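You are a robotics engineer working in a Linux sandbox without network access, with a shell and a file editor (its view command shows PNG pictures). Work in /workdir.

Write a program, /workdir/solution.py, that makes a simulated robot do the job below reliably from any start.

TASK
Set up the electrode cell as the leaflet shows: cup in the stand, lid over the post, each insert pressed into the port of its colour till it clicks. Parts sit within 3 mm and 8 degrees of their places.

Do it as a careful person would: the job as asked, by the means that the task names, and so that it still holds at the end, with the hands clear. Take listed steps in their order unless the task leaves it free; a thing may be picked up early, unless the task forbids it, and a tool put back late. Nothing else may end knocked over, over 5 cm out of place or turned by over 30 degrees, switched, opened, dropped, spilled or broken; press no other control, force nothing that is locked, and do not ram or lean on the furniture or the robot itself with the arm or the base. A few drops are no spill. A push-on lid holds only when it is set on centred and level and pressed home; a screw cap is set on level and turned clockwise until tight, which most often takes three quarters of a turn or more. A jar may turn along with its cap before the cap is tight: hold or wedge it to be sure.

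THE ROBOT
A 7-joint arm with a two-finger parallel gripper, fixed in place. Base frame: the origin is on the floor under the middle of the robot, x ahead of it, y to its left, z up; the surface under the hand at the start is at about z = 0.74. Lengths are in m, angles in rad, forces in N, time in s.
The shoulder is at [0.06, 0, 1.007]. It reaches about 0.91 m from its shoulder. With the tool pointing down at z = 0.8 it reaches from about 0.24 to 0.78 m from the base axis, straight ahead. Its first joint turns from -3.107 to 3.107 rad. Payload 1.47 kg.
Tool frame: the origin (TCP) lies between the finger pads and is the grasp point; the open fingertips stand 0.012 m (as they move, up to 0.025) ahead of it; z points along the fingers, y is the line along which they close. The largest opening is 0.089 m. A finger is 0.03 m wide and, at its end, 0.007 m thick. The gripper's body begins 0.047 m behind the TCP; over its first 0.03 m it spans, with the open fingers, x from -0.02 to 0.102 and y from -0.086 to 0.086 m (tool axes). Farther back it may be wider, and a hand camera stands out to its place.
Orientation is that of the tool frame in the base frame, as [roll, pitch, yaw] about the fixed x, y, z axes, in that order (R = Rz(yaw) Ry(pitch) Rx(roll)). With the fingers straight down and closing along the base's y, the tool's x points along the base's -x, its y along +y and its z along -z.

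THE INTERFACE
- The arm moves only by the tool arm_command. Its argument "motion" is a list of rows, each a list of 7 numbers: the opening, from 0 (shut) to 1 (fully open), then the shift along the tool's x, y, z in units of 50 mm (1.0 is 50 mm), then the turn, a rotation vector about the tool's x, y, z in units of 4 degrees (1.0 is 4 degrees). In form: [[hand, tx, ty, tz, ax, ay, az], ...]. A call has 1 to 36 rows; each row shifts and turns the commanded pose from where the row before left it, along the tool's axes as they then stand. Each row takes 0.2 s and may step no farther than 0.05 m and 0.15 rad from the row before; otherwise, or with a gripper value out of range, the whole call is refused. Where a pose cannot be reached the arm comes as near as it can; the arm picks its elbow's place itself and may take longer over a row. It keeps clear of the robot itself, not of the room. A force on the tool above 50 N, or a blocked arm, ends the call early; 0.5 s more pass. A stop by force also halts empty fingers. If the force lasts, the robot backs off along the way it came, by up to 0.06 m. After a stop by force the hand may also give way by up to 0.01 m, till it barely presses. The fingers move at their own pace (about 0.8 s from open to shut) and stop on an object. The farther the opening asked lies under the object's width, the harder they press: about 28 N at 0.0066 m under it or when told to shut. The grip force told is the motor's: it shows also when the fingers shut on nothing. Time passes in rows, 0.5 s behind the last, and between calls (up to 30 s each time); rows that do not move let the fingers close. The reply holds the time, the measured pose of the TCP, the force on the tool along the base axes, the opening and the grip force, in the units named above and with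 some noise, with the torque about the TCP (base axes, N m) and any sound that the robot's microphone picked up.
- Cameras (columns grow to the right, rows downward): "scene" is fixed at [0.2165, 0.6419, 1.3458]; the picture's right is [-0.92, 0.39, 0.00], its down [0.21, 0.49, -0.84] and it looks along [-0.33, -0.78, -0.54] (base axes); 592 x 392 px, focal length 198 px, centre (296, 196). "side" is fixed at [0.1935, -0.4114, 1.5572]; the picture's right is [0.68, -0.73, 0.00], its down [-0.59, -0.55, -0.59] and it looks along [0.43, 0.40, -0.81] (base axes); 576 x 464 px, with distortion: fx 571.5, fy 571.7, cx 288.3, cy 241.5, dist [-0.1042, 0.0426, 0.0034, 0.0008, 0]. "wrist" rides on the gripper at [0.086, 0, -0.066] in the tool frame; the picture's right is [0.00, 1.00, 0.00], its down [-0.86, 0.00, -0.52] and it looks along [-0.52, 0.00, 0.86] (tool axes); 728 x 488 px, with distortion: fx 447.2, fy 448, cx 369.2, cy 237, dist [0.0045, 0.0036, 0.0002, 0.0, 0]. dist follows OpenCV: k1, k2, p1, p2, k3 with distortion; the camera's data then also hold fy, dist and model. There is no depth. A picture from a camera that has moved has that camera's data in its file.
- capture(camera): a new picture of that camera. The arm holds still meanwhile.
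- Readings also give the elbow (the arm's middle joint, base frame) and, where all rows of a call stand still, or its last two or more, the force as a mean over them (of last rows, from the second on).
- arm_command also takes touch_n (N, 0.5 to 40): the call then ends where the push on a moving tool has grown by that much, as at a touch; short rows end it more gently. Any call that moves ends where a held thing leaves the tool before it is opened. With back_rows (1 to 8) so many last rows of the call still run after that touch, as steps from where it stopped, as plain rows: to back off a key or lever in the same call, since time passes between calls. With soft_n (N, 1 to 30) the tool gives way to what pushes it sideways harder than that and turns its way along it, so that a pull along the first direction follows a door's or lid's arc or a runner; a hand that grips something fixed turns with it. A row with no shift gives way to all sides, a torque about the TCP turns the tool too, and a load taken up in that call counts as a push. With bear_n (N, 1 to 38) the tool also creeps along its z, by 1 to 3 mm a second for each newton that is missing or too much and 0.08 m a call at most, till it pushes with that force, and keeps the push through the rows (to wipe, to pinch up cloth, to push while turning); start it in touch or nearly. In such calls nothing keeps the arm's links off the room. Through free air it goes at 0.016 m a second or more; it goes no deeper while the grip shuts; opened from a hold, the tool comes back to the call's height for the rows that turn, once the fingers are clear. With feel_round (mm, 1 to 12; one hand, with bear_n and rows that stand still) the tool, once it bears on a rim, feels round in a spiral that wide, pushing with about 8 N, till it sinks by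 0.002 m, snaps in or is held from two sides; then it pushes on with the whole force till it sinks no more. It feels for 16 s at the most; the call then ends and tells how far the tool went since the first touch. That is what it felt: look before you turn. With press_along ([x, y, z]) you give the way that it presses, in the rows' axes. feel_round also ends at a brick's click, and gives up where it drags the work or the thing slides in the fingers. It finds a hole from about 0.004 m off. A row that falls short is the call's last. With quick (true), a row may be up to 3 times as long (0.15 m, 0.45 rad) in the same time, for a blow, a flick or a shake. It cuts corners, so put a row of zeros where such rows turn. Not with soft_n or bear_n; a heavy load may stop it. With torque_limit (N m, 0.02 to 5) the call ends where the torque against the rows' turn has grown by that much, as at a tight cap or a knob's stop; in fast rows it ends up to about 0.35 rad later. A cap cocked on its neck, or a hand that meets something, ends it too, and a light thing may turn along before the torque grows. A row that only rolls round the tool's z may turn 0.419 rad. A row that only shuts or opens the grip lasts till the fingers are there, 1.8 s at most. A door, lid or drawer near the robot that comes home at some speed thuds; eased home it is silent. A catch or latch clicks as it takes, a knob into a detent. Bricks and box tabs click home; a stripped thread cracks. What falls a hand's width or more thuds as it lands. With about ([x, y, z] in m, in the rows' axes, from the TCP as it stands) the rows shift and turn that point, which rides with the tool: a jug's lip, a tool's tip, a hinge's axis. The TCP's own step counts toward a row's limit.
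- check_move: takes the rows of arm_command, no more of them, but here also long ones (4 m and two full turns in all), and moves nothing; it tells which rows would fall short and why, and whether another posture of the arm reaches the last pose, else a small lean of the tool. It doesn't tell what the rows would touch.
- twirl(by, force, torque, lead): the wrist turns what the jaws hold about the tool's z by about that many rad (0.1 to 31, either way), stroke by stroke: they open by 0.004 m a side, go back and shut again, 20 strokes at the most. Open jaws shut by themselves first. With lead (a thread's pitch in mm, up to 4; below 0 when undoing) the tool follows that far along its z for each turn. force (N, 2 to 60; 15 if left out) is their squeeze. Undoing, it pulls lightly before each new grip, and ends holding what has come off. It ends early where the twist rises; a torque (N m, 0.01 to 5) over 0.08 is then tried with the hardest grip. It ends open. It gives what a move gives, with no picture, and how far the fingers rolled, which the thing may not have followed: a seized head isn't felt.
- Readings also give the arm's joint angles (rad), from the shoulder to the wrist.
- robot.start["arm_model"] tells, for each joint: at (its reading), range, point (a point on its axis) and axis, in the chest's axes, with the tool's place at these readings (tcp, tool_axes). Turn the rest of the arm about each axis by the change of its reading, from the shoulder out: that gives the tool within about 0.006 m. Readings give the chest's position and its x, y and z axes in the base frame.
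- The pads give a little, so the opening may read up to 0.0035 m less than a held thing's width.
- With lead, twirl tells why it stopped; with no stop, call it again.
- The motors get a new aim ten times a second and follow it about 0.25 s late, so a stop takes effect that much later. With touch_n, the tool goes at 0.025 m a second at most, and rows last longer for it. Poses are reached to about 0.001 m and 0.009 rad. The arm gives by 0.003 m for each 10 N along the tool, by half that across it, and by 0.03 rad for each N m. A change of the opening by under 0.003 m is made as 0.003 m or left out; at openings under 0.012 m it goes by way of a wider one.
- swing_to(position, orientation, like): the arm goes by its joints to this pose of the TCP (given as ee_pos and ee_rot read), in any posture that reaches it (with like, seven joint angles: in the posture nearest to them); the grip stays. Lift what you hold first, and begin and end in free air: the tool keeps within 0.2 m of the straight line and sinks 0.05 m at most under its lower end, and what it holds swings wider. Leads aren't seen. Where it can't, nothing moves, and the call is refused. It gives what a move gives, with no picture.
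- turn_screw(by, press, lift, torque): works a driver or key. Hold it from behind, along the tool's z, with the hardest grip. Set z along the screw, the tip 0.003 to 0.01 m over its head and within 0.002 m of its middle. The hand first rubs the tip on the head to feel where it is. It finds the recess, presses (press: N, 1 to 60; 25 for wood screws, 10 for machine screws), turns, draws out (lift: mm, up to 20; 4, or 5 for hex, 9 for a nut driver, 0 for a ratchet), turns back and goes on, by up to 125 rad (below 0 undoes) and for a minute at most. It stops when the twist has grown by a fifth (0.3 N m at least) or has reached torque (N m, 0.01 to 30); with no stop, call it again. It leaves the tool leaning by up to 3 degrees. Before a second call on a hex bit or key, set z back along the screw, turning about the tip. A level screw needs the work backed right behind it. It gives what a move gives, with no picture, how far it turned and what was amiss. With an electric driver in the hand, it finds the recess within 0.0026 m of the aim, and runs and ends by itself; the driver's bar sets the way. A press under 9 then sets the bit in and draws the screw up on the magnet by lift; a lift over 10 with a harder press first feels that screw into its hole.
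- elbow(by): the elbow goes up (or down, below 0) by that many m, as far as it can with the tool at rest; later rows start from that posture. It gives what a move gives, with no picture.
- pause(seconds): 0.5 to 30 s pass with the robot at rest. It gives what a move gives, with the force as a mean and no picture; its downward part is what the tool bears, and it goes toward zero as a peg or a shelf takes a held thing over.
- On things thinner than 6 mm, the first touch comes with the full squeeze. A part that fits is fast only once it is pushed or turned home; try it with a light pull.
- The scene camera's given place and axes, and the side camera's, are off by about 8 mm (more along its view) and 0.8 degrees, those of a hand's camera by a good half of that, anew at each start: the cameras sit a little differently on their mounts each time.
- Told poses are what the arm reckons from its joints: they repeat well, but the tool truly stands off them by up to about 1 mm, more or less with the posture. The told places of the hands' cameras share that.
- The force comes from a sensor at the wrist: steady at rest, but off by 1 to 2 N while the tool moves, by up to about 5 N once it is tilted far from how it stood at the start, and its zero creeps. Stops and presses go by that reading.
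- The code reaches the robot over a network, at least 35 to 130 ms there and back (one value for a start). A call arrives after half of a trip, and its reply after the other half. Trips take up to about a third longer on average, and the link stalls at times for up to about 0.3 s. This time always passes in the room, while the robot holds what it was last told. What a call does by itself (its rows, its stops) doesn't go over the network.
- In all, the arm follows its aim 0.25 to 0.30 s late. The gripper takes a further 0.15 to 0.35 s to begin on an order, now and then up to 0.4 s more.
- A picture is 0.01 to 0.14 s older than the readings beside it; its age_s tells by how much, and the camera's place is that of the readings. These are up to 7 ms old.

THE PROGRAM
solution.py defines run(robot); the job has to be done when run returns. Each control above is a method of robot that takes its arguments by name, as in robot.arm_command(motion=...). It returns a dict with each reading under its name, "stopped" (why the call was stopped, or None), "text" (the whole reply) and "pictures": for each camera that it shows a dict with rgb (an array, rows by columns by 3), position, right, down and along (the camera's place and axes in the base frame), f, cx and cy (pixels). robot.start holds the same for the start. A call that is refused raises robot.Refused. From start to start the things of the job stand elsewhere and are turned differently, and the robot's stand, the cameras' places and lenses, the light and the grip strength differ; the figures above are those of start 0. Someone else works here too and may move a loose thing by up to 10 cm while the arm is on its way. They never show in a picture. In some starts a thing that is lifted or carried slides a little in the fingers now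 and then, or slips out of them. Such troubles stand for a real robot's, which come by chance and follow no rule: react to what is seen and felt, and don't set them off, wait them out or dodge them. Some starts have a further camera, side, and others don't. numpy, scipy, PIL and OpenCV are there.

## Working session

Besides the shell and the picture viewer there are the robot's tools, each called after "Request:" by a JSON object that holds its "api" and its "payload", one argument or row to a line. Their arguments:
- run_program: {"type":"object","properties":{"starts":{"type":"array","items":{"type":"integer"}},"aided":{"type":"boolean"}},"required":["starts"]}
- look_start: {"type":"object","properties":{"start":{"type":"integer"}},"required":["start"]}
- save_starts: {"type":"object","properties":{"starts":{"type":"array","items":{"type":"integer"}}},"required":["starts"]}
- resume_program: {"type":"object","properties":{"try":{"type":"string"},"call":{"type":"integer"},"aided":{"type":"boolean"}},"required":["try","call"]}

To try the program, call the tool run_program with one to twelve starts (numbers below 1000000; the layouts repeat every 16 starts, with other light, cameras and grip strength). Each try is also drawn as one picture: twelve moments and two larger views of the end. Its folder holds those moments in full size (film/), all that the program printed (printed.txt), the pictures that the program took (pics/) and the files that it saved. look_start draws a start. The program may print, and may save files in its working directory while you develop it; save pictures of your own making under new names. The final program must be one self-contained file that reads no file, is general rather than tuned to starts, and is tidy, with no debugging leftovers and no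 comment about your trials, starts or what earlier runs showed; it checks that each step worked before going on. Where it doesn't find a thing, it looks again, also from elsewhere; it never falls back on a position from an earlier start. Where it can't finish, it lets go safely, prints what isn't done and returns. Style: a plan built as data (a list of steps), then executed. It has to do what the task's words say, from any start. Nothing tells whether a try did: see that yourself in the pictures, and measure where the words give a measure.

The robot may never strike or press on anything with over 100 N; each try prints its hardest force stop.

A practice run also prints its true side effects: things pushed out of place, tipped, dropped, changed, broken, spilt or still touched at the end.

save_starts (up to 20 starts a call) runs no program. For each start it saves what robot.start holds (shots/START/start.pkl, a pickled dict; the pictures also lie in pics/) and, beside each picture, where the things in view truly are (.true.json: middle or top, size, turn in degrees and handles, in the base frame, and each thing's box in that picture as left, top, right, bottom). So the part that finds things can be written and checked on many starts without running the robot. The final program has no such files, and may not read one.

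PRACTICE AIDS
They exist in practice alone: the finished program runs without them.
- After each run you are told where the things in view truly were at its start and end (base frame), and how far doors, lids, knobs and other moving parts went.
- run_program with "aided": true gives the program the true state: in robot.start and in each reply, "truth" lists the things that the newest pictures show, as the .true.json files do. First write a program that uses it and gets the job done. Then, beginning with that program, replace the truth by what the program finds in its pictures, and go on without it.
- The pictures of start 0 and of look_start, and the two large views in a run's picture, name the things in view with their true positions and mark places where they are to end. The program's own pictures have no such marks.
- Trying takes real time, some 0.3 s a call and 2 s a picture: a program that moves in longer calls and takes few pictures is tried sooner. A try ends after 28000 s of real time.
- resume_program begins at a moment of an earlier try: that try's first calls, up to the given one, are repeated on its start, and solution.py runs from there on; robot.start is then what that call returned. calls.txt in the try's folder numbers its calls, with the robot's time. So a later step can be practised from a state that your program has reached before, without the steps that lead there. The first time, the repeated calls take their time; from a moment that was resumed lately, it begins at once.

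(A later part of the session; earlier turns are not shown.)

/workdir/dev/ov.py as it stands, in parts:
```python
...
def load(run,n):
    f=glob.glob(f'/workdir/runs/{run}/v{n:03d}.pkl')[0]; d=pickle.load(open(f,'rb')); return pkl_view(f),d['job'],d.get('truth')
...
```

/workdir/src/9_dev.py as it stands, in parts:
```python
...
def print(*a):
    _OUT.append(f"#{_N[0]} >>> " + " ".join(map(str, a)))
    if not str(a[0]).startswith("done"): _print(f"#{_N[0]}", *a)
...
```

```bash
cd /workdir; sed -n 305,492p src/4_job.py
```

```text
            raise Trouble(f"the {name} has left the fingers")
        if name in INSERTS:
            place = (tool @ self.hold)[:3, 3]
            view = view.behind([self.body(other)[0] for other in self.riders("lid")
                                if (self.where[other][:3, 3] - place) @ tool[:3, 0] > 0])
        outline = partial(insert_outline, name) if name in INSERTS else self.outline(name)
        firm, loose = {"cup": (ROUND, ROUND), "lid": (FREE, FREE)}.get(name, (HELD, SLID))
        grasped = tool @ self.grasp
        seen = fit([view], outline, grasped, firm, (4, 2, 2), slack=1.6)
        slid = [shifted(grasped, -fall * UP) for fall in ([0] if self.felt else np.arange(-0.006, 0.018, 0.0015))]
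        swung = [turned_about(guess, carry(tool, 0.015 * UP), pitch * tool[:3, 1])
                 for guess in slid[::4] for pitch in np.arange(-0.5, 0.51, 0.05)]
        for lead, guesses, spread, reaches in ((0.1, slid, firm, (3, 2, 2)),
                                               (0.12 if self.felt else 0.28, swung, loose, (7, 4, 2))):
            if seen.support < min(1 - lead, 0.85):
                other = max((fit([view], outline, guess, spread, reaches, slack=1.6) for guess in guesses),
                            key=lambda s: s.support)
                note("slid?", seen, other)
                if other.support > max(seen.support + lead, 0.65):
                    seen, self.grasp = other, inverse(tool) @ other.frame
        note("hold", name, "moved", *_change(tool @ self.hold, seen.frame), seen._replace(frame=inverse(tool) @ seen.frame))
        if seen.support > 0.55:
            self.hold = inverse(tool) @ seen.frame

    def still_holding(self):
        if self.held and self.arm.opening < PARTS[self.held].width - 0.005:
            self.lose(self.held)
        return self.held is not None

    def lose(self, name):
        self.fell[name], self.held = self.arm.tool, None
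        del self.where[name]

    # ---- moving

    def obstacles(self, without=None):
        points = [points for name in self.where if name not in (without, self.held) for points in self.body(name)]
        return np.vstack(points + [self.rack])

    def bottom(self, tool):
        """The lowest point of the hand and what it holds, at this pose."""
        points = [box(*ranges) for ranges in hand_boxes(self.arm.opening)]
        if self.held:
            points += [carry(self.hold, part) for part in PARTS[self.held].body]
        points = carry(tool, np.vstack(points))
        return points[np.argmin(points[:, 2])]

    def raised(self, tool, z):
        """The pose lifted till nothing hangs below z, and tipped if the reach asks it."""
        for _ in range(2):
            rise = z - self.bottom(tool)[2]
            if rise < 0.001:
                break
            tool = shifted(tool, rise * UP)
            tool = self.arm.within_reach(tool, self.bottom(tool))
        return tool

    def safe_height(self, start, target):
        """How high the hand and its load have to pass between these poses."""
        way, points = (target - start)[:2, 3], self.obstacles()
        if is_sideways(start) or is_sideways(target):
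            return points[:, 2].max() + 0.05
        offsets = points[:, :2] - start[:2, 3]
        apart = np.linalg.norm(offsets - np.outer(np.clip(offsets @ way / (way @ way + 1e-9), 0, 1), way), axis=1)
        tops = points[:, 2] + np.where(apart < 0.09, 0.018, np.where(apart < 0.14, -0.02, -1))
        return tops.max(initial=BENCH_Z + 0.06)

    def travel(self, target, height=0.0):
        """Goes up, over whatever is near the way, and feels its way down to the target."""
        arm, start, step = self.arm, self.arm.aim, 0.025 if self.held else 0.04
        if np.linalg.norm((target - start)[:2, 3]) > 0.01 or angle_between(start, target) > 0.1:
            height = max(height, self.safe_height(start, target))
            over = self.raised(start, height)
            if over is not start:
                arm.go(over, step)
            arm.go(self.raised(target, height), step)
        above = arm.aim
        if above[2, 3] - target[2, 3] > 0.004 and arm.feel_to(target, 8, 0.005):
            self.blocked.append(target)
            arm.go(above, step)
            raise Trouble("something is in the hand's way")
        arm.go(target, step)

    # ---- choosing poses: each ways_to... gives tool poses with their costs

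    def rated(self, tools, opening, lift, without, watched=None):
        """Rates tool poses by the arm's strain, the room round the hand and the view of a watched point."""
        boxes, points = hand_boxes(opening), self.obstacles(without)
        near = np.linalg.norm(points[:, :2] - tools[0][:2, 3], axis=1) < (0.35 if is_sideways(tools[0]) else 0.16)
        points = points[near]

        def cost(tool):
            strain = max(self.arm.strain(tool), self.arm.strain(shifted(tool, lift * UP)))
            gap = min(clearance(tool, boxes, points), lowest(tool, boxes[6:]) - BENCH_Z)
            tried = sum(np.exp(-(angle_between(tool, other) / 0.5) ** 2) for other in self.blocked
                        if np.linalg.norm((tool - other)[:2, 3]) < 0.04)
            hidden = watched is not None and hides(points, watched, (tool @ self.arm.mount.seat)[:3, 3] + lift * UP)
            from_behind, sunk = max(-tool[0, 2] - 0.3, 0), max(BENCH_Z - lowest(tool, boxes), 0)
            folded = max(self.arm.posture(tool).spare - 0.21, 0) if is_sideways(tool) else 0
            return (penalty(strain) + penalty((0.006 - gap) / 0.0045) + 0.3 * penalty(1 - gap / 0.025) + 4 * tried
                    + 0.8 * hidden + 10 * from_behind + 1000 * sunk + 80 * folded)

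        return [(tool, cost(tool)) for tool in tools]

    def ways_to_place(self, name, grip=None):
        part, seat = PARTS[name], self.seat(name)
        tools = facings(name, seat, inverse(self.hold) if grip is None else grip)
        return self.rated(tools, part.opening, part.hovers[-1], name, seat[:3, 3] if name in INSERTS else None)

    def ways_to_pick(self, name):
        """Grips are rated both where the part is and where it has to go."""
        part, frame, options = PARTS[name], self.where[name], []
        if has_fallen(frame):
            return self.ways_to_rescue(name)
        grips = grips_of(part)
        if name == "lid" and abs(frame[2, 0]) > 0.3:
            grips += [(turned_about(grip, -0.006 * UP, np.copysign(tip, frame[2, 0]) * Y), cost + tip)
                      for grip, cost in grips for tip in (0.15, 0.3)]
        for grip, cost in sorted(grips, key=lambda option: option[1]):
            if options and cost > min(total for _, total in options) + 0.2:
                break
            cost += min(there for _, there in self.ways_to_place(name, grip))
            rated = self.rated(facings(name, frame, grip), self.opening_for(name), max(part.lift, 0.05), name)
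            options += [(tool, cost + here) for tool, here in rated]
        return options

    def ways_to_rescue(self, name):
        """Behind the row of parts the leaflet may be near: there the hand keeps before a slope like it."""
        rescue, frame, options = RESCUES[name], self.where[name], []
        if self.at_work_spot(name):
            return [(frame @ grip_on_fallen(name, rescue.end * X, hand_axes(0, rescue.lean)), 0)]
        slope = pose(frame[:3, 3] + 0.015 * X, turn(-1.05 * Y))
        wary = frame[0, 3] > self.where["stand"][0, 3] + 0.1
        for extra in (0, BY_ENDS) if name == "black" else (0,):
            grips, boxes = grips_on_fallen(name, extra), hand_boxes(rescue.opening + extra)
            rated = self.rated([frame @ grip for grip, _ in grips], rescue.opening + extra, 0.05, name)
            options += [(tool, cost + here + 150 * wary * max(-lowest(inverse(slope) @ tool, boxes), 0))
                        for (_, cost), (tool, here) in zip(grips, rated)]
        return options

    def ways_to_press(self, colour):
        return [(tool, cost + here) for press, cost in presses_of(INSERTS[colour])
                for tool, here in self.rated(facings(colour, self.seat(colour), press), PRESS_OPENING, 0.035, colour)]

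    def work_spot(self, name):
        """A free place on the bench before the row of parts; its x points to the robot's right."""
        x = min(self.where["stand"][0, 3] - 0.22, self.obstacles(name)[:, 0].min() - 0.11)
        place = np.array([max(x, 0.33), np.interp(x, (0.33, 0.46), (0.33, 0.15)), BENCH_Z])
        return shifted(spun(self.arm.bearing(place) - np.pi / 2), place)

    def at_work_spot(self, name):
        off = inverse(self.work_spot(name)) @ self.where[name] @ inverse(lying(name))
        return np.linalg.norm(off[:2, 3]) < 0.07 and abs(off[2, 3]) < 0.012 and angle_between(off, np.eye(4)) < 0.5

    def approach(self, names, ways, back, known=False):
        """Brings the hand to back() short of the best of ways(), till a last look confirms that pose.

        What the hand hides from there is looked at from above instead; known tells that this was done.
        """
        arm, name = self.arm, names[0]
        goal, astray = cheapest(ways(), arm.aim), name in self.fell and name not in self.seated and not self.held
        for liking in (0.05, 0.05, 0.3, 1, 3, 3, 3, 3):
            self.travel(shifted(goal, back()), ABOVE_ALL * astray)
            view = arm.look()
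            if self.held:
                self.measure_hold(view)
            if not self.sight(name, view) and not known:
                view, known = self.locate(name), True
            for other in names[1:]:
                self.sight(other, view)
            goal = cheapest(ways(), goal, liking)
            hover = shifted(goal, back())
            note("approach", names, 1000 * (hover - arm.tool)[:3, 3], np.degrees(angle_between(hover, arm.tool)), goal, arm.posture(goal), min(c for _, c in ways()))
            near, aligned = (0.006, 0.08) if astray else (0.003, 0.03)
            if distance(hover, arm.tool) < near and angle_between(hover, arm.tool) < aligned:
                arm.move(hover)
                return goal
        raise Trouble(f"the {name} is seen in ever other places")


# ---------------------------------------------------------------- the job

# Views of the lid for calibration: yaw, lean, range and how far beside the lid the camera aims.
CALIBRATION_VIEWS = [(0, 0.3, 0.3, 0.13), (1.3, 0.65, 0.23, 0), (2.2, -0.2, 0.24, 0), (0, 0.6, 0.23, 0),
                     (0, 0.05, 0.22, 0), (-2.2, -0.2, 0.24, 0), (-1.3, 0.65, 0.23, 0), (0, 0.3, 0.3, -0.13)]
# Where a part is tried in turn when it does not go in: ahead of its seat and aside, as the jaws face.
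TRIED_OFFSETS = [0 * X, 0 * X, *(0.0025 * spoke(np.radians([0, 180, 60, 240, 120, 300]))), 0.005 * X, -0.005 * X]
```

```bash
cd /workdir; ls runs | tail -40; cat dev/x_drop.py; cat dev/build.sh; cat dev/ed.py; cat src/9_dev.py
```

```text
026_start305
026_start306
026_start310
026_start312
026_start313
026_start315
027_start301
027_start302
027_start306
027_start311
027_start317
027_start322
028_start301
028_start302
028_start304
028_start305
028_start310
028_start312
028_start315
028_start317
029_start330
029_start331
029_start332
029_start333
029_start334
029_start335
029_start336
029_start337
029_start338
029_start339
030_start340
030_start341
030_start342
030_start343
030_start344
030_start345
030_start346
030_start347
030_start348
030_start349

def _plan_drops():
    kind = _RNG.choice(_KINDS)
    for name in kind.split('+'):
        _DROPS[name] = _RNG.uniform(*{'cup': (.08, .3), 'lid': (.13, .3)}.get(name, (.1, .22) if name != 'black' else (.1, .3)))
    note("PLANNED", dict(_DROPS))
    last = kind.split('+')[-1]
    del PLAN[max(i for i, s in enumerate(PLAN) if s.arguments == (last,)) + 1:]
def _dev_run(robot): _plan_drops(); _run(robot)
cd /workdir; cat src/[1-9]_*.py > solution.py; python3 -m py_compile solution.py
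G,V,A,J=['/workdir/src/1_geometry.py','/workdir/src/2_vision.py','/workdir/src/3_arm.py','/workdir/src/4_job.py']
def sub(f,*pairs):
    s=open(f).read()
    for a,b in pairs:
        assert s.count(a)==1,(f,a,s.count(a))
        s=s.replace(a,b)
    open(f,'w').write(s)
def between(f,a,b,new):
    s=open(f).read(); i=s.index(a); j=s.index(b,i); open(f,'w').write(s[:i]+new+s[j:])


# ---- dev only
import pickle as _pickle
_LOG = []
_N = [0]
_OUT = []
def _fmt(a):
    if isinstance(a, Sighting):
        f = a.frame
        return f"[{f[0,3]*1000:.1f} {f[1,3]*1000:.1f} {f[2,3]*1000:.1f}] h{np.degrees(heading(f)):.1f} z[{f[0,2]:.3f} {f[1,2]:.3f}] s{a.support:.2f}/{a.count}"
    if isinstance(a, np.ndarray) and a.shape == (4, 4): return _fmt(Sighting(a, 0, 0))[:-8]
    if isinstance(a, (np.ndarray, tuple)): return "(" + " ".join(f"{x:.2f}" if abs(x) > .05 else f"{x:.3f}" for x in a) + ")"
    if isinstance(a, float): return f"{a:.3f}"
    return str(a)
def _change(a, b):
    c = inverse(a) @ b
    return 1000 * c[:3, 3], np.degrees(turn_vector(c[:3, :3]))
def note(*a): _OUT.append(f"#{_N[0]} " + " ".join(_fmt(x) for x in a))
_print = print
def print(*a):
    _OUT.append(f"#{_N[0]} >>> " + " ".join(map(str, a)))
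    if not str(a[0]).startswith("done"): _print(f"#{_N[0]}", *a)
_KNOWN = ('stopped', 'text', 't', 'ee_pos', 'ee_rot', 'force', 'torque', 'grip_width', 'finger_force', 'joint angles', 'elbow', "joints allow a turn about the tool's z of", 'chest position', 'chest axes', 'truth', 'pictures', 'stops so far', 'mean force', 'taken')
class _Spy:
    def __init__(s, robot): s._r = robot; s.start = robot.start; s.Refused = robot.Refused; s.last = robot.start; s.mount = None
    def __getattr__(s, name):
        f = getattr(s._r, name)
        def call(**kw):
            r = _drop(s, f, name, kw) or f(**kw); _N[0] += 1
            _LOG.append((name, kw, {k: v for k, v in r.items() if k != 'pictures'}))
            if name == 'capture':
                d = dict(r["pictures"][kw['camera']]); d.update(ee_pos=s.last['ee_pos'], ee_rot=s.last['ee_rot'], grip_width=s.last['grip_width'], seat=_JOB[0].arm.mount.seat, truth=r.get('truth'),
                    job={k: copy.deepcopy(v) for k, v in vars(_JOB[0]).items() if k != 'arm' and isinstance(v, (dict, list, set, str, np.ndarray, type(None)))})
                d['rgb'] = cv2.imencode('.png', d['rgb'])[1]
                _pickle.dump(d, open(f"v{_N[0]:03d}.pkl", "wb"))
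            elif 'ee_pos' in r:
                s.last = r
                extra = {k: str(v)[:70] for k, v in r.items() if k not in _KNOWN}
                _OUT.append(f"  .{_N[0]} t{r['t']} {name[:5]} {len(kw.get('motion', []))} {[f'{k}={v}' for k, v in kw.items() if k != 'motion'] or ''} p{r['ee_pos']} F{r.get('mean force', r['force'])} w{r['grip_width']} g{r['finger_force']} j7 {r['joint angles'][6]} {extra or ''}")
            return r
        return call
_JOB = []
_RNG = np.random.default_rng()
_DROPS = {}   # part -> metres of carrying after which the fingers open
_GONE = [0.0]
def _drop(s, f, name, kw):
    job = _JOB[0] if _JOB else None
    if name != 'arm_command' or job is None or job.held not in _DROPS: _GONE[0] = 0.0 if name == 'arm_command' else _GONE[0]; return None
    rows = kw['motion']
    for i, row in enumerate(rows):
        _GONE[0] += 0.05 * np.linalg.norm(row[1:4])
        if _GONE[0] > _DROPS[job.held]:
            del _DROPS[job.held]; w = (job.arm.opening + 0.008) / 0.0888
            f(motion=rows[:max(i, 1)] + [[w] + r[1:] for r in rows[max(i, 1):i + 3]] + [[w, 0, 0, 0, 0, 0, 0]] * 2)
            r = dict(f(motion=[[0, 0, 0, 0, 0, 0, 0]] * 3)); r['stopped'] = 'DROP left the tool'; _N[0] += 1
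            note("DROP", job.held, r['ee_pos']); return r
_init = Job.__init__
def _init2(self, robot): _JOB.append(self); _init(self, robot)
Job.__init__ = _init2
_run = run
def run(robot):
    try: globals().get('_dev_run', _run)(_Spy(robot))
    finally:
        _pickle.dump(_LOG, open("log.pkl", "wb")); open("notes.txt", "w").write("\n".join(_OUT) + "\n")
```

```bash
cd /workdir; sed -n 292,306p src/4_job.py; for d in runs/028* runs/029* runs/030*; do echo "== $d"; grep -E "approach|>>>|DROP| load " $d/notes.txt | awk '{ if ($2=="approach") { if ($NF+0>4) print $1,$2,$3,$4,$NF } else if ($2==">>>" && $3!="done:") print substr($0,1,110); else if ($2=="DROP") print $1,$2,$3 }' | uniq | head -40; done
```

```text
        for lookout in last + LOOKOUTS:
            view = self.look_at(*lookout)
            if name in INSERTS and name in self.fell and self.sight_loose(name, view) or self.sight(name, view):
                return view
        self.refuted.clear()
        if last:
            self.fell[name] = place
        raise Trouble(f"the {name} was not found")

    def measure_hold(self, view):
        """Sees how the held part sits in the fingers: as it was grasped, unless it has plainly slid or swung."""
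        name, tool = self.held, self.arm.tool
        if not self.still_holding():
            raise Trouble(f"the {name} has left the fingers")
        if name in INSERTS:
== runs/028_start301
#113 DROP (0.69
#113 >>> black insert in its port: practice drop
#128 approach ['black'] (0.95 4.203
#139 approach ['black'] (-0.80 4.010
#144 approach ['black'] (1.36 4.074
#148 approach ['black'] (-0.31 4.599
#153 >>> black insert in its port: the black is seen in ever other places
#160 approach ['black'] (-0.93 4.205
#168 approach ['black'] (0.74 4.034
#177 approach ['black'] (-1.08 4.475
#182 approach ['black'] (2.13 5.014
#186 approach ['black'] (0.83 4.258
#186 >>> black insert in its port: the black is seen in ever other places
#202 approach ['black'] (2.35 5.046
#211 approach ['black'] (1.82 4.309
#220 approach ['black'] (1.71 4.231
#222 >>> black insert in its port: the black is seen in ever other places
#228 approach ['black'] (1.98 4.078
#237 approach ['black'] (-1.19 4.066
#242 approach ['black'] (6.09 4.888
#246 approach ['black'] (0.52 4.008
== runs/028_start302
#107 DROP (0.69
#107 >>> black insert in its port: practice drop
== runs/028_start304
#102 DROP (0.71
#102 >>> black insert in its port: practice drop
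#118 >>> black insert in its port: the hand met something on its way to the black
#124 approach ['black'] (0.013 5.950
#129 approach ['black'] (1.84 5.458
#133 >>> black insert in its port: the hand met something on its way to the black
#147 approach ['black'] (5.31 8.231
#152 approach ['black'] (0.31 8.231
#156 >>> black insert in its port: the hand met something on its way to the black
#161 approach ['black'] (-0.91 10.054
#164 >>> black insert in its port: the hand met something on its way to the black
#170 approach ['black'] (-1.32 12.321
#173 >>> black insert in its port: the hand met something on its way to the black
#185 approach ['black'] (36.30 8.374
#189 approach ['black'] (-4.14 7.351
#193 approach ['black'] (0.49 4.676
#198 approach ['black'] (11.92 12.099
#202 approach ['black'] (0.52 12.099
#206 >>> black insert in its port: the hand met something on its way to the black
#211 approach ['black'] (-2.44 11.237
#217 approach ['black'] (0.19 12.314
#221 >>> black insert in its port: the hand met something on its way to the black
#227 approach ['black'] (3.51 12.784
#232 approach ['black'] (-2.07 12.603
#236 >>> black insert in its port: the hand met something on its way to the black
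#241 approach ['black'] (2.85 12.911
#244 >>> black insert in its port: the hand met something on its way to the black
#244 >>> not done: black insert in its port; black insert clicked home
== runs/028_start305
#108 DROP (0.72
#108 >>> black insert in its port: practice drop
#121 >>> black insert in its port: the hand met something on its way to the black
#133 >>> black insert in its port: the fingers did not close on the black
#157 >>> black insert in its port: the hand met something on its way to the black
#164 approach ['black'] (15.60 6.235
#168 approach ['black'] (-3.21 7.287
#172 >>> black insert in its port: the hand met something on its way to the black
#177 approach ['black'] (3.73 6.823
== runs/028_start310
#102 DROP (0.72
#102 >>> black insert in its port: practice drop
== runs/028_start312
#105 DROP (0.74
#105 >>> black insert in its port: practice drop
#215 >>> black insert in its port: the fingers did not close on the black
#236 >>> black insert in its port: the fingers did not close on the black
#257 >>> black insert in its port: the fingers did not close on the black
#279 >>> black insert in its port: the fingers did not close on the black
#300 >>> black insert in its port: the fingers did not close on the black
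#321 >>> black insert in its port: the fingers did not close on the black
#342 >>> black insert in its port: the fingers did not close on the black
#363 >>> black insert in its port: the fingers did not close on the black
#385 >>> black insert in its port: the fingers did not close on the black
#385 >>> not done: black insert in its port; black insert clicked home
== runs/028_start315
#103 DROP (0.59
#103 >>> black insert in its port: practice drop
== runs/028_start317
#100 DROP (0.69
#100 >>> black insert in its port: practice drop
== runs/029_start330
#47 DROP cup
#48 >>> cup in the stand: the hand was stopped on its way: practice drop
== runs/029_start331
#76 DROP lid
#77 >>> lid over the post: the hand was stopped on its way: practice drop
#94 >>> lid over the post: the fingers did not close on the lid
#109 >>> lid over the post: the fingers did not close on the lid
#114 approach ['lid'] (-0.68 4.335
#120 >>> lid over the post: the fingers did not close on the lid
#126 approach ['lid'] (-11.03 4.204
#130 approach ['lid'] (-0.38 4.165
#136 >>> lid over the post: the fingers did not close on the lid
#151 >>> lid over the post: the fingers did not close on the lid
#169 >>> lid over the post: the fingers did not close on the lid
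#179 approach ['lid'] (49.80 5.250
#183 approach ['lid'] (-4.31 5.181
#188 approach ['lid'] (-0.64 5.201
#194 >>> lid over the post: the fingers did not close on the lid
#199 approach ['lid'] (3.25 7.073
#204 approach ['lid'] (0.75 7.103
#210 >>> lid over the post: the fingers did not close on the lid
#220 approach ['lid'] (43.11 8.509
#224 approach ['lid'] (-1.19 8.589
#230 >>> lid over the post: the fingers did not close on the lid
#230 >>> not done: lid over the post
== runs/029_start332
#104 DROP black
#105 >>> black insert in its port: the hand was stopped on its way: practice drop
#124 >>> black insert in its port: the hand was stopped on its way: out of reach
#131 >>> black insert in its port: the hand was stopped on its way: out of reach
#138 >>> black insert in its port: the hand was stopped on its way: out of reach
#145 >>> black insert in its port: the hand was stopped on its way: out of reach
#151 >>> black insert in its port: the hand was stopped on its way: out of reach
#158 >>> black insert in its port: the hand was stopped on its way: out of reach
#166 >>> black insert in its port: something is in the hand's way
#169 >>> black insert in its port: the hand was stopped on its way: out of reach
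#175 >>> black insert in its port: the hand was stopped on its way: out of reach
#178 >>> not done: black insert in its port; black insert clicked home
== runs/029_start333
#98 DROP black
#99 >>> black insert in its port: the hand was stopped on its way: practice drop
#116 >>> black insert in its port: the hand met something on its way to the black
#121 approach ['black'] (1.14 5.640
#125 approach ['black'] (1.03 5.168
#128 >>> black insert in its port: the hand met something on its way to the black
#131 approach ['black'] (0.56 8.792
#137 >>> black insert in its port: the fingers did not close on the black
#148 approach ['black'] (42.39 9.360
#152 approach ['black'] (1.06 13.024
#156 approach ['black'] (0.78 12.501
#163 >>> black insert in its port: the fingers did not close on the black
#174 approach ['black'] (41.72 12.844
#177 approach ['black'] (0.11 16.903
#182 approach ['black'] (0.09 16.227
#189 >>> black insert in its port: the fingers did not close on the black
#200 approach ['black'] (41.10 16.002
#204 approach ['black'] (-1.79 19.693
#206 approach ['black'] (0.39 19.640
== runs/029_start334
#188 DROP red
#189 >>> red insert in its port: the hand was stopped on its way: practice drop
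== runs/029_start335
#87 DROP lid
#88 >>> lid over the post: the hand was stopped on its way: practice drop
#145 >>> lid over the post: the hand was stopped on its way: stopped in row 3: the held thing left the tool; t
== runs/029_start336
#299 DROP green
#300 >>> green insert in its port: the hand was stopped on its way: practice drop
#347 approach ['lid'] (65.94 11.087
#350 approach ['lid'] (0.041 10.955
== runs/029_start337
#185 DROP red
#186 >>> red insert in its port: the hand was stopped on its way: practice drop
#199 >>> red insert in its port: something is in the hand's way
#204 >>> red insert in its port: something is in the hand's way
#208 >>> red insert in its port: something is in the hand's way
#212 >>> red insert in its port: something is in the hand's way
#216 approach ['red'] (-0.86 7.304
#219 >>> red insert in its port: the hand met something on its way to the red
#224 approach ['red'] (0.21 10.311
#227 >>> red insert in its port: the hand met something on its way to the red
#232 >>> red insert in its port: something is in the hand's way
#236 >>> red insert in its port: something is in the hand's way
#240 approach ['red'] (0.08 13.433
== runs/029_start338
#45 DROP cup
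#46 >>> cup in the stand: the hand was stopped on its way: practice drop
#99 >>> cup in the stand: the cup was not found
#153 >>> cup in the stand: the cup was not found
#203 >>> cup in the stand: the cup was not found
#255 >>> cup in the stand: the cup was not found
#306 >>> cup in the stand: the cup was not found
#357 >>> cup in the stand: the cup was not found
#408 >>> cup in the stand: the cup was not found
#461 >>> cup in the stand: the cup was not found
#512 >>> cup in the stand: the cup was not found
#512 >>> not done: cup in the stand
== runs/029_start339
#99 DROP black
#100 >>> black insert in its port: the hand was stopped on its way: practice drop
#139 approach ['black'] (112.23 36.492
#141 >>> black insert in its port: the hand was stopped on its way: out of reach
#147 >>> black insert in its port: the hand was stopped on its way: out of reach
#154 >>> black insert in its port: the hand was stopped on its way: out of reach
#160 >>> black insert in its port: the hand was stopped on its way: out of reach
#167 >>> black insert in its port: the hand was stopped on its way: out of reach
#174 >>> black insert in its port: the hand was stopped on its way: out of reach
#180 >>> black insert in its port: the hand was stopped on its way: out of reach
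#186 >>> black insert in its port: the hand was stopped on its way: out of reach
#193 >>> black insert in its port: the hand was stopped on its way: out of reach
#196 >>> not done: black insert in its port; black insert clicked home
== runs/030_start340
#102 DROP black
#103 >>> black insert in its port: the hand was stopped on its way: DROP left the tool
#251 DROP red
#252 >>> red insert in its port: the hand was stopped on its way: DROP left the tool
== runs/030_start341
#88 DROP lid
#89 >>> lid over the post: the hand was stopped on its way: DROP left the tool
#129 DROP black
#130 >>> black insert in its port: the hand was stopped on its way: DROP left the tool
#142 >>> black insert in its port: something is in the hand's way
#146 >>> black insert in its port: something is in the hand's way
#150 >>> black insert in its port: something is in the hand's way
#154 >>> black insert in its port: something is in the hand's way
#158 >>> black insert in its port: something is in the hand's way
#163 >>> black insert in its port: something is in the hand's way
#167 >>> black insert in its port: something is in the hand's way
#171 >>> black insert in its port: something is in the hand's way
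#175 >>> black insert in its port: something is in the hand's way
#175 >>> not done: black insert in its port; black insert clicked home; yellow insert in its port; yellow inse
== runs/030_start342
#99 DROP black
#100 >>> black insert in its port: the hand was stopped on its way: DROP left the tool
#245 DROP red
#246 >>> red insert in its port: the hand was stopped on its way: DROP left the tool
== runs/030_start343
#74 DROP lid
#75 >>> lid over the post: the hand was stopped on its way: DROP left the tool
#157 DROP black
#158 >>> black insert in its port: the hand was stopped on its way: DROP left the tool
#219 approach ['lid'] (48.83 8.915
#222 approach ['lid'] (0.72 8.762
#359 DROP blue
#360 >>> blue insert in its port: the hand was stopped on its way: DROP left the tool
== runs/030_start344
#97 DROP black
#98 >>> black insert in its port: the hand was stopped on its way: DROP left the tool
#115 approach ['black'] (8.91 4.035
#119 approach ['black'] (-0.42 4.011
#122 >>> black insert in its port: the hand met something on its way to the black
#127 approach ['black'] (-3.71 4.324
#244 DROP yellow
#245 >>> yellow insert in its port: the hand was stopped on its way: DROP left the tool
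#332 >>> yellow insert in its port: the yellow was not found
#416 >>> yellow insert in its port: the yellow was not found
#501 >>> yellow insert in its port: the yellow was not found
#585 >>> yellow insert in its port: the yellow was not found
#668 >>> yellow insert in its port: the yellow was not found
#753 >>> yellow insert in its port: the yellow was not found
#837 >>> yellow insert in its port: the yellow was not found
#921 >>> yellow insert in its port: the yellow was not found
#1005 >>> yellow insert in its port: the yellow was not found
#1005 >>> not done: yellow insert in its port; yellow insert clicked home
== runs/030_start345
#94 DROP lid
#95 >>> lid over the post: the hand was stopped on its way: DROP left the tool
#181 DROP black
#182 >>> black insert in its port: the hand was stopped on its way: DROP left the tool
#194 approach ['black'] (0.23 5.020
#236 >>> black insert in its port: the fingers did not close on the black
== runs/030_start346
#104 DROP black
#105 >>> black insert in its port: the hand was stopped on its way: DROP left the tool
#190 >>> black insert in its port: the black was not found
#274 >>> black insert in its port: the black was not found
#357 >>> black insert in its port: the black was not found
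#441 >>> black insert in its port: the black was not found
#480 approach ['black'] (131.30 112.810
#485 >>> black insert in its port: something is in the hand's way
#488 >>> black insert in its port: something is in the hand's way
#530 >>> black insert in its port: the hand was stopped on its way: out of reach
#636 >>> yellow insert in its port: the yellow was not found
#725 >>> yellow insert in its port: the yellow was not found
#811 >>> yellow insert in its port: the yellow was not found
#894 >>> yellow insert in its port: the yellow was not found
#977 >>> yellow insert in its port: the yellow was not found
#1060 >>> yellow insert in its port: the yellow was not found
#1143 >>> yellow insert in its port: the yellow was not found
#1226 >>> yellow insert in its port: the yellow was not found
#1309 >>> yellow insert in its port: the yellow was not found
#1393 >>> yellow insert in its port: the yellow was not found
#1393 >>> not done: yellow insert in its port; yellow insert clicked home; red insert in its port; red insert 
== runs/030_start347
#74 >>> lid over the post: the hand was stopped on its way: stopped in row 5: the held thing left the tool; th
#111 >>> lid over the post: the hand was stopped on its way: stopped in row 5: the held thing left the tool; t
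#174 DROP black
#175 >>> black insert in its port: the hand was stopped on its way: DROP left the tool
#260 >>> black insert in its port: the black was not found
#344 >>> black insert in its port: the black was not found
#427 >>> black insert in its port: the black was not found
#511 >>> black insert in its port: the black was not found
#594 >>> black insert in its port: the black was not found
#677 >>> black insert in its port: the black was not found
#760 >>> black insert in its port: the black was not found
#844 >>> black insert in its port: the black was not found
#927 >>> black insert in its port: the black was not found
#927 >>> not done: black insert in its port; black insert clicked home; yellow insert in its port; yellow inse
== runs/030_start348
#108 DROP black
#109 >>> black insert in its port: the hand was stopped on its way: DROP left the tool
#194 >>> black insert in its port: the black was not found
#277 >>> black insert in its port: the black was not found
#360 >>> black insert in its port: the black was not found
#443 >>> black insert in its port: the black was not found
#527 >>> black insert in its port: the black was not found
#612 >>> black insert in its port: the black was not found
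#696 >>> black insert in its port: the black was not found
#779 >>> black insert in its port: the black was not found
#862 >>> black insert in its port: the black was not found
#862 >>> not done: black insert in its port; black insert clicked home; yellow insert in its port; yellow inse
== runs/030_start349
#69 >>> lid over the post: the hand was stopped on its way: stopped in row 7: the held thing left the tool; th
#86 >>> lid over the post: the hand was stopped on its way: stopped in row 4: the held thing left the tool; th
#103 >>> lid over the post: the hand was stopped on its way: stopped in row 5: the held thing left the tool; t
#143 DROP black
#144 >>> black insert in its port: the hand was stopped on its way: DROP left the tool
#176 >>> black insert in its port: something is in the hand's way
#179 >>> black insert in its port: something is in the hand's way
#183 >>> black insert in its port: something is in the hand's way
#186 >>> black insert in its port: something is in the hand's way
#190 >>> black insert in its port: something is in the hand's way
#193 >>> black insert in its port: something is in the hand's way
#197 >>> black insert in its port: something is in the hand's way
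#201 >>> black insert in its port: something is in the hand's way
#206 >>> black insert in its port: something is in the hand's way
#206 >>> not done: black insert in its port; black insert clicked home; yellow insert in its port; yellow inse
```

```bash
cd /workdir; cat dev/t_grips.py; cat dev/after2.py; grep -n -A28 "^#130 >>>" runs/030_start341/notes.txt | cut -c1-220
```

```text
import re,glob,os,collections,numpy as np,sys
res=collections.defaultdict(list)
for r in sorted(glob.glob('/workdir/runs/'+(sys.argv[1] if len(sys.argv)>1 else '0[12]*')+'_start*')):
    if not os.path.exists(r+'/notes.txt'): continue
    g=None;fl=None
    for l in open(r+'/notes.txt'):
        m=re.match(r"#\d+ approach \['(\w+)'\] \(.*?\) \S+ \[(.*?)\] h(\S+) z\[(\S+) (\S+)\]",l)
        if m: g=m
        m=re.match(r"#\d+ floor (\w+) (\w+) (\S+)",l)
        if m and g: fl=(m.group(1),float(m.group(3)),g)
        if fl and (' load ' in l or 'did not close' in l or 'met something' in l):
            name,off,g=fl; h=np.radians(float(g.group(3))); z=np.array([float(g.group(4)),float(g.group(5))])
            roll=abs(z@[-np.sin(h),np.cos(h)]); lean=z@[np.cos(h),np.sin(h)]
            if 'met something' not in l: res[('lid' if name=='lid' else 'black' if name=='black' else 'long',round(roll*10)/10,round(abs(lean)/.15)*15)].append(('+' if ' load ' in l else '-')+f'{off:.0f}')
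            fl=None
for k in sorted(res): print(k,' '.join(res[k]))
import sys,re,glob,pickle,cv2,numpy as np
# after2.py run:call ... -> crops round the lost part
ims=[]
for a in sys.argv[1:]:
    run,n=a.split(':'); d=pickle.load(open(f'/workdir/runs/{run}/v{int(n):03d}.pkl','rb')); im=cv2.imdecode(d['rgb'],1)[:,:,::-1].copy()
    cv2.putText(im,a[-12:],(5,22),0,.7,(0,0,255),2); ims.append(cv2.resize(im,None,fx=.7,fy=.7,interpolation=cv2.INTER_AREA))
    lost=list(d['job']['fell']); NAME={'black':'port stopper','yellow':'gas inlet tube','red':'counter electrode','blue':'reference electrode','green':'working electrode','lid':'cell lid','cup':'glass cell cup'}
    print(a,[(t['centre'],t['tilt'],t['yaw']) for t in d['truth'] or [] if t['name'] in [NAME[l] for l in lost]])
while len(ims)%3: ims.append(np.zeros_like(ims[0]))
cv2.imwrite('/tmp/a.png',np.vstack([np.hstack(ims[i:i+3]) for i in range(0,len(ims),3)]))
184:#130 >>> black insert in its port: the hand was stopped on its way: DROP left the tool
185-  .131 t219.4 arm_c 4  p[0.6736, -0.1638, 1.0019] F[0.01, 0.26, -0.13] w0.0 g22.5 j7 1.031 
186-#132 search black None
187-  .133 t222.6 arm_c 11  p[0.6247, -0.1454, 1.0598] F[0.37, 0.42, -0.25] w0.0 g22.7 j7 0.01 
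188-  .134 t223.8 arm_c 3  p[0.6255, -0.1464, 1.0607] F[0.31, 0.29, -0.48] w0.0 g22.7 j7 0.009 
189-  .135 t226.2 arm_c 3  p[0.6255, -0.1464, 1.0607] F[0.44, 0.41, -0.49] w0.089 g0.1 j7 0.009 
190-  .137 t227.6 arm_c 4  p[0.6388, -0.0777, 1.0605] F[0.61, 0.51, -0.35] w0.089 g0.1 j7 0.016 
191-#138 loose black 0.748 [684.9 -151.3 754.6] h-68.5 z[0.367 -0.930] s0.93/177
192-  .139 t230.9 arm_c 3  p[0.6387, -0.0777, 1.0605] F[0.57, 0.18, -0.41] w0.0304 g0.1 j7 0.016 
193-  .140 t233.5 arm_c 9  p[0.6794, -0.1515, 0.968] F[0.15, 0.12, -0.14] w0.0304 g0.1 j7 -0.604 
194-  .141 t239.8 arm_c 31 ['touch_n=8'] p[0.6829, -0.1528, 0.84] F[0.3, 0.9, 0.6] w0.0304 g0.1 j7 -0.595 {'stopped in row 29': 'the force on the tool changed by as much as was asked; the commanded p'}
195-  .142 t241.6 arm_c 6  p[0.6787, -0.151, 0.9677] F[0.16, 0.24, 0.22] w0.0304 g0.1 j7 -0.595 
196-#142 >>> black insert in its port: something is in the hand's way
197-  .143 t242.8 arm_c 3  p[0.6787, -0.151, 0.9675] F[0.36, 0.13, 0.01] w0.0304 g0.0 j7 -0.595 
198-  .144 t244.2 arm_c 3  p[0.6793, -0.1523, 0.9688] F[0.27, 0.18, -0.22] w0.0304 g0.1 j7 -0.597 
199-  .145 t250.7 arm_c 31 ['touch_n=8'] p[0.6828, -0.1522, 0.8395] F[-0.1, 0.7, 1.0] w0.0304 g0.1 j7 -0.583 {'stopped in row 29': 'the force on the tool changed by as much as was asked; the commanded p'}
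200-  .146 t252.5 arm_c 6  p[0.6796, -0.1527, 0.9686] F[0.17, 0.29, 0.05] w0.0304 g0.2 j7 -0.597 
201-#146 >>> black insert in its port: something is in the hand's way
202-  .147 t253.7 arm_c 3  p[0.6796, -0.1527, 0.9688] F[0.4, 0.17, -0.35] w0.0304 g0.0 j7 -0.599 
203-  .148 t255.2 arm_c 3  p[0.6795, -0.1527, 0.9687] F[0.46, 0.05, -0.39] w0.0304 g0.1 j7 -0.595 
204-  .149 t261.6 arm_c 31 ['touch_n=8'] p[0.6824, -0.1524, 0.8399] F[0.6, 0.5, 1.0] w0.0304 g0.1 j7 -0.579 {'stopped in row 29': 'the force on the tool changed by as much as was asked; the commanded p'}
205-  .150 t263.4 arm_c 6  p[0.68, -0.1527, 0.9685] F[0.1, 0.12, 0.27] w0.0304 g0.1 j7 -0.597 
206-#150 >>> black insert in its port: something is in the hand's way
207-  .151 t264.6 arm_c 3  p[0.68, -0.1527, 0.9682] F[0.3, 0.15, -0.21] w0.0304 g0.3 j7 -0.597 
208-  .152 t266.0 arm_c 3  p[0.679, -0.1523, 0.9681] F[0.27, 0.21, -0.24] w0.0304 g0.2 j7 -0.586 
209-  .153 t272.4 arm_c 31 ['touch_n=8'] p[0.6827, -0.1519, 0.8398] F[0.9, 0.3, 1.3] w0.0304 g0.1 j7 -0.583 {'stopped in row 29': 'the force on the tool changed by as much as was asked; the commanded p'}
210-  .154 t274.2 arm_c 6  p[0.6788, -0.1525, 0.9676] F[0.08, 0.08, -0.06] w0.0304 g0.1 j7 -0.579 
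211-#154 >>> black insert in its port: something is in the hand's way
212-  .155 t275.4 arm_c 3  p[0.6789, -0.1525, 0.9679] F[0.09, 0.34, -0.35] w0.0304 g0.1 j7 -0.579 
```

```bash
cd /workdir; cat src/1_geometry.py | sed -n 1,178p
```

```text
"""Sets up the electrode cell: cup in the stand, lid over the post, five inserts in their ports.

All seeing is done with the wrist camera: outlines of the known parts are fitted to the edges
in its pictures. Poses are 4x4 matrices in the base frame; lengths are in m.
"""
import copy
import itertools
from collections import namedtuple
from contextlib import suppress
from functools import partial

import cv2
import numpy as np
from scipy.spatial.transform import Rotation

# ---------------------------------------------------------------- the parts

BENCH_Z = 0.74
BOARD_HEIGHT = 0.008

# Stand: origin in the middle of the ring's floor, y toward the post.
PLATE_HALF, PLATE_SHIFT, PLATE_HEIGHT = 0.0593, 0.005, 0.022
RING_OUTER, RING_INNER, RING_HEIGHT = 0.0348, 0.02825, 0.0201
POST_OFFSET, POST_RADIUS, POST_HEIGHT = 0.043, 0.0038, 0.092

# Cup: origin in the middle of the rim.
CUP_RADIUS, CUP_WALL, CUP_BORE, CUP_HEIGHT = 0.0276, 0.0262, 0.0249, 0.070

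# Lid: origin on the top face amid the ports, y toward the hole for the post.
LID_RADIUS, TAB_RADIUS, LID_HEIGHT, LID_FLANGE = 0.029, 0.011, 0.019, 0.0118
PORT_CIRCLE, PORT_RADIUS, POST_HOLE = 0.0155, 0.0083, 0.0046

# Inserts: origin under the head, where it rests on the rack or the lid.
HEAD_RADIUS = 0.0064
RACK_HEIGHT = 0.0755
Insert = namedtuple("Insert", "head stem stem_radius pin port_angle port_bore hue")
INSERTS = {
    "black": Insert(0.016, 0.0153, 0.0040, 0.000, 270, 0.0056, None),
    "yellow": Insert(0.030, 0.064, 0.0025, 0.009, 342, 0.0042, 50),
    "red": Insert(0.044, 0.060, 0.00295, 0.009, 198, 0.0046, 0),
    "blue": Insert(0.058, 0.060, 0.00295, 0.009, 54, 0.0046, 224),
    "green": Insert(0.072, 0.060, 0.0031, 0.009, 126, 0.0048, 135),
}
COLOURS = [name for name, part in INSERTS.items() if part.hue is not None]

# ---------------------------------------------------------------- geometry

X, Y, UP = np.eye(3)


class Trouble(Exception):
    """A step did not go as it should."""


class Blocked(Trouble):
    """The arm did not get to a pose: it is out of reach, or something is in the way."""


def unit(v):
    return v / (np.linalg.norm(v, axis=-1, keepdims=True) + 1e-12)


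def wrap(angle):
    return (angle + np.pi) % (2 * np.pi) - np.pi


def turn(vector):
    return cv2.Rodrigues(np.asarray(vector, float))[0]


def turn_vector(rotation):
    return Rotation.from_matrix(rotation).as_rotvec()


def turn_onto(a, b):
    """The least rotation that takes direction a to direction b."""
    axis = np.cross(a, b)
    return turn(unit(axis) * np.arctan2(np.linalg.norm(axis), a @ b))


def pose(place=(0, 0, 0), rotation=None):
    out = np.eye(4)
    out[:3, 3] = place
    if rotation is not None:
        out[:3, :3] = rotation
    return out


def inverse(frame):
    return pose(-frame[:3, 3] @ frame[:3, :3], frame[:3, :3].T)


def carry(frame, points):
    return np.asarray(points) @ frame[:3, :3].T + frame[:3, 3]


def shifted(frame, by):
    return pose(frame[:3, 3] + by, frame[:3, :3])


def nudged(frame, change):
    """The frame shifted by change[:3] and turned about its origin by change[3:]."""
    return pose(frame[:3, 3] + change[:3], turn(change[3:]) @ frame[:3, :3])


def halfway(a, b):
    return nudged(a, np.concatenate([(b - a)[:3, 3], turn_vector(b[:3, :3] @ a[:3, :3].T)]) / 2)


def distance(a, b):
    return float(np.linalg.norm(a[:3, 3] - b[:3, 3]))


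def angle_between(a, b):
    return float(np.linalg.norm(turn_vector(a[:3, :3].T @ b[:3, :3])))


def tilt(frame):
    return float(np.arccos(np.clip(frame[2, 2], -1, 1)))


def heading(frame):
    """The turn about the vertical, read from the frame's y axis."""
    return float(np.arctan2(-frame[0, 1], frame[1, 1]))


def spun(angle):
    return pose(rotation=turn(angle * UP))


def turned_about(frame, point, vector):
    """The frame turned about a point, by a rotation vector."""
    return pose(point, turn(vector)) @ shifted(frame, -np.asarray(point))


def spoke(angle):
    angle = np.asarray(angle, float)
    return np.stack([np.cos(angle), np.sin(angle), np.zeros_like(angle)], -1)


def box(xs, ys, zs):
    return np.array(list(itertools.product(xs, ys, zs)))


def rod(radius, low, high, centre=(0, 0, 0)):
    """Points on a cylinder along z."""
    rim = radius * spoke(np.linspace(0, 2 * np.pi, 8 + int(600 * radius), endpoint=False)) + centre
    return np.vstack([rim + z * UP for z in np.linspace(low, high, 2 + int((high - low) / 0.012))])


def port(colour):
    return pose(PORT_CIRCLE * spoke(np.radians(INSERTS[colour].port_angle)))


def lying(name):
    """The pose of a fallen part over the level z = 0: on its side, top toward x, or the lid on its top."""
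    if name == "lid":
        return pose(rotation=np.column_stack([-Y, -X, -UP]))
    return pose((CUP_RADIUS if name == "cup" else HEAD_RADIUS) * UP, turn(np.pi / 2 * Y))


def has_fallen(frame):
    return tilt(frame) > 0.9


def fingertip(opening):
    """How far the fingertips stand ahead of the TCP; they swing on 55 mm links."""
    return np.sqrt(0.055 ** 2 - (opening / 2 - 0.009) ** 2) - 0.030


def finger_boxes(opening):
    """The fingers' pads, backs and knuckles as boxes in the tool frame: (x, y, z) ranges."""
    tip, inner = fingertip(opening), opening / 2
    parts = [(0.0155, 0.007, tip - 0.014, tip), (0.0155, 0.012, tip - 0.040, tip - 0.014),
             (0.0185, 0.024, tip - 0.060, tip - 0.036)]
    return [((-half, half), tuple(sorted((side * inner, side * (inner + thick)))), (back, front))
            for side in (-1, 1) for half, thick, back, front in parts]
```

```bash
cd /workdir; python3 - <<'E'
import json,glob,numpy as np
for s in range(16):
    f=glob.glob(f'shots/{s}/pics/*scene*.true.json') or glob.glob(f'shots/{s}/*scene*.true.json')
    if not f: print(s,'none'); continue
    d=json.load(open(f[0])); d=d if isinstance(d,list) else d.get('things',d)
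    T={t['name']:t for t in d}
    def c(n):
        t=[v for k,v in T.items() if n in k]
        return np.round((t[0].get('centre') or t[0].get('top'))[:2],2) if t else None
    print(s,*[f"{n}{c(n)}" for n in ('stand','cup','lid','stopper','working','leaflet')])
E
```

```text
0 stand[ 0.56 -0.03] cup[0.57 0.27] lid[0.6  0.13] stopper[ 0.58 -0.34] working[ 0.6 -0.2] leaflet[0.81 0.03]
1 stand[0.61 0.1 ] cup[0.52 0.41] lid[0.52 0.25] stopper[ 0.58 -0.23] working[ 0.6  -0.09] leafletNone
2 stand[0.56 0.14] cup[0.58 0.44] lid[0.62 0.29] stopper[ 0.57 -0.18] working[ 0.53 -0.04] leaflet[0.82 0.21]
3 stand[ 0.71 -0.06] cup[0.71 0.2 ] lid[0.6  0.24] stopper[ 0.64 -0.36] working[ 0.62 -0.22] leafletNone
4 stand[0.72 0.06] cup[0.64 0.31] lid[0.64 0.2 ] stopper[ 0.62 -0.28] working[ 0.65 -0.14] leafletNone
5 stand[ 0.68 -0.03] cup[0.68 0.29] lid[0.65 0.12] stopper[ 0.69 -0.31] working[ 0.66 -0.17] leafletNone
6 stand[0.62 0.1 ] cup[0.62 0.37] lid[0.61 0.25] stopper[ 0.65 -0.23] working[ 0.67 -0.09] leafletNone
7 stand[0.68 0.17] cup[0.65 0.42] lid[0.56 0.4 ] stopper[ 0.63 -0.15] working[ 0.6  -0.01] leafletNone
8 stand[ 0.56 -0.01] cup[0.54 0.25] lid[0.65 0.24] stopper[ 0.58 -0.3 ] working[ 0.58 -0.15] leafletNone
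9 stand[0.6  0.02] cup[0.66 0.36] lid[0.65 0.2 ] stopper[ 0.65 -0.28] working[ 0.68 -0.14] leafletNone
10 stand[0.67 0.14] cup[0.63 0.46] lid[0.62 0.31] stopper[ 0.63 -0.13] working[0.62 0.01] leafletNone
11 stand[0.64 0.09] cup[0.59 0.41] lid[0.54 0.3 ] stopper[ 0.6  -0.21] working[ 0.6  -0.07] leaflet[0.85 0.12]
12 stand[0.74 0.09] cup[0.72 0.33] lid[0.72 0.23] stopper[ 0.7  -0.18] working[ 0.68 -0.04] leafletNone
13 stand[0.53 0.02] cup[0.62 0.3 ] lid[0.56 0.2 ] stopper[ 0.57 -0.33] working[ 0.52 -0.19] leafletNone
14 stand[0.69 0.04] cup[0.78 0.2 ] lid[0.65 0.19] stopper[ 0.7  -0.26] working[ 0.74 -0.12] leafletNone
15 stand[0.65 0.04] cup[0.66 0.33] lid[0.65 0.23] stopper[ 0.66 -0.28] working[ 0.64 -0.14] leafletNone
```

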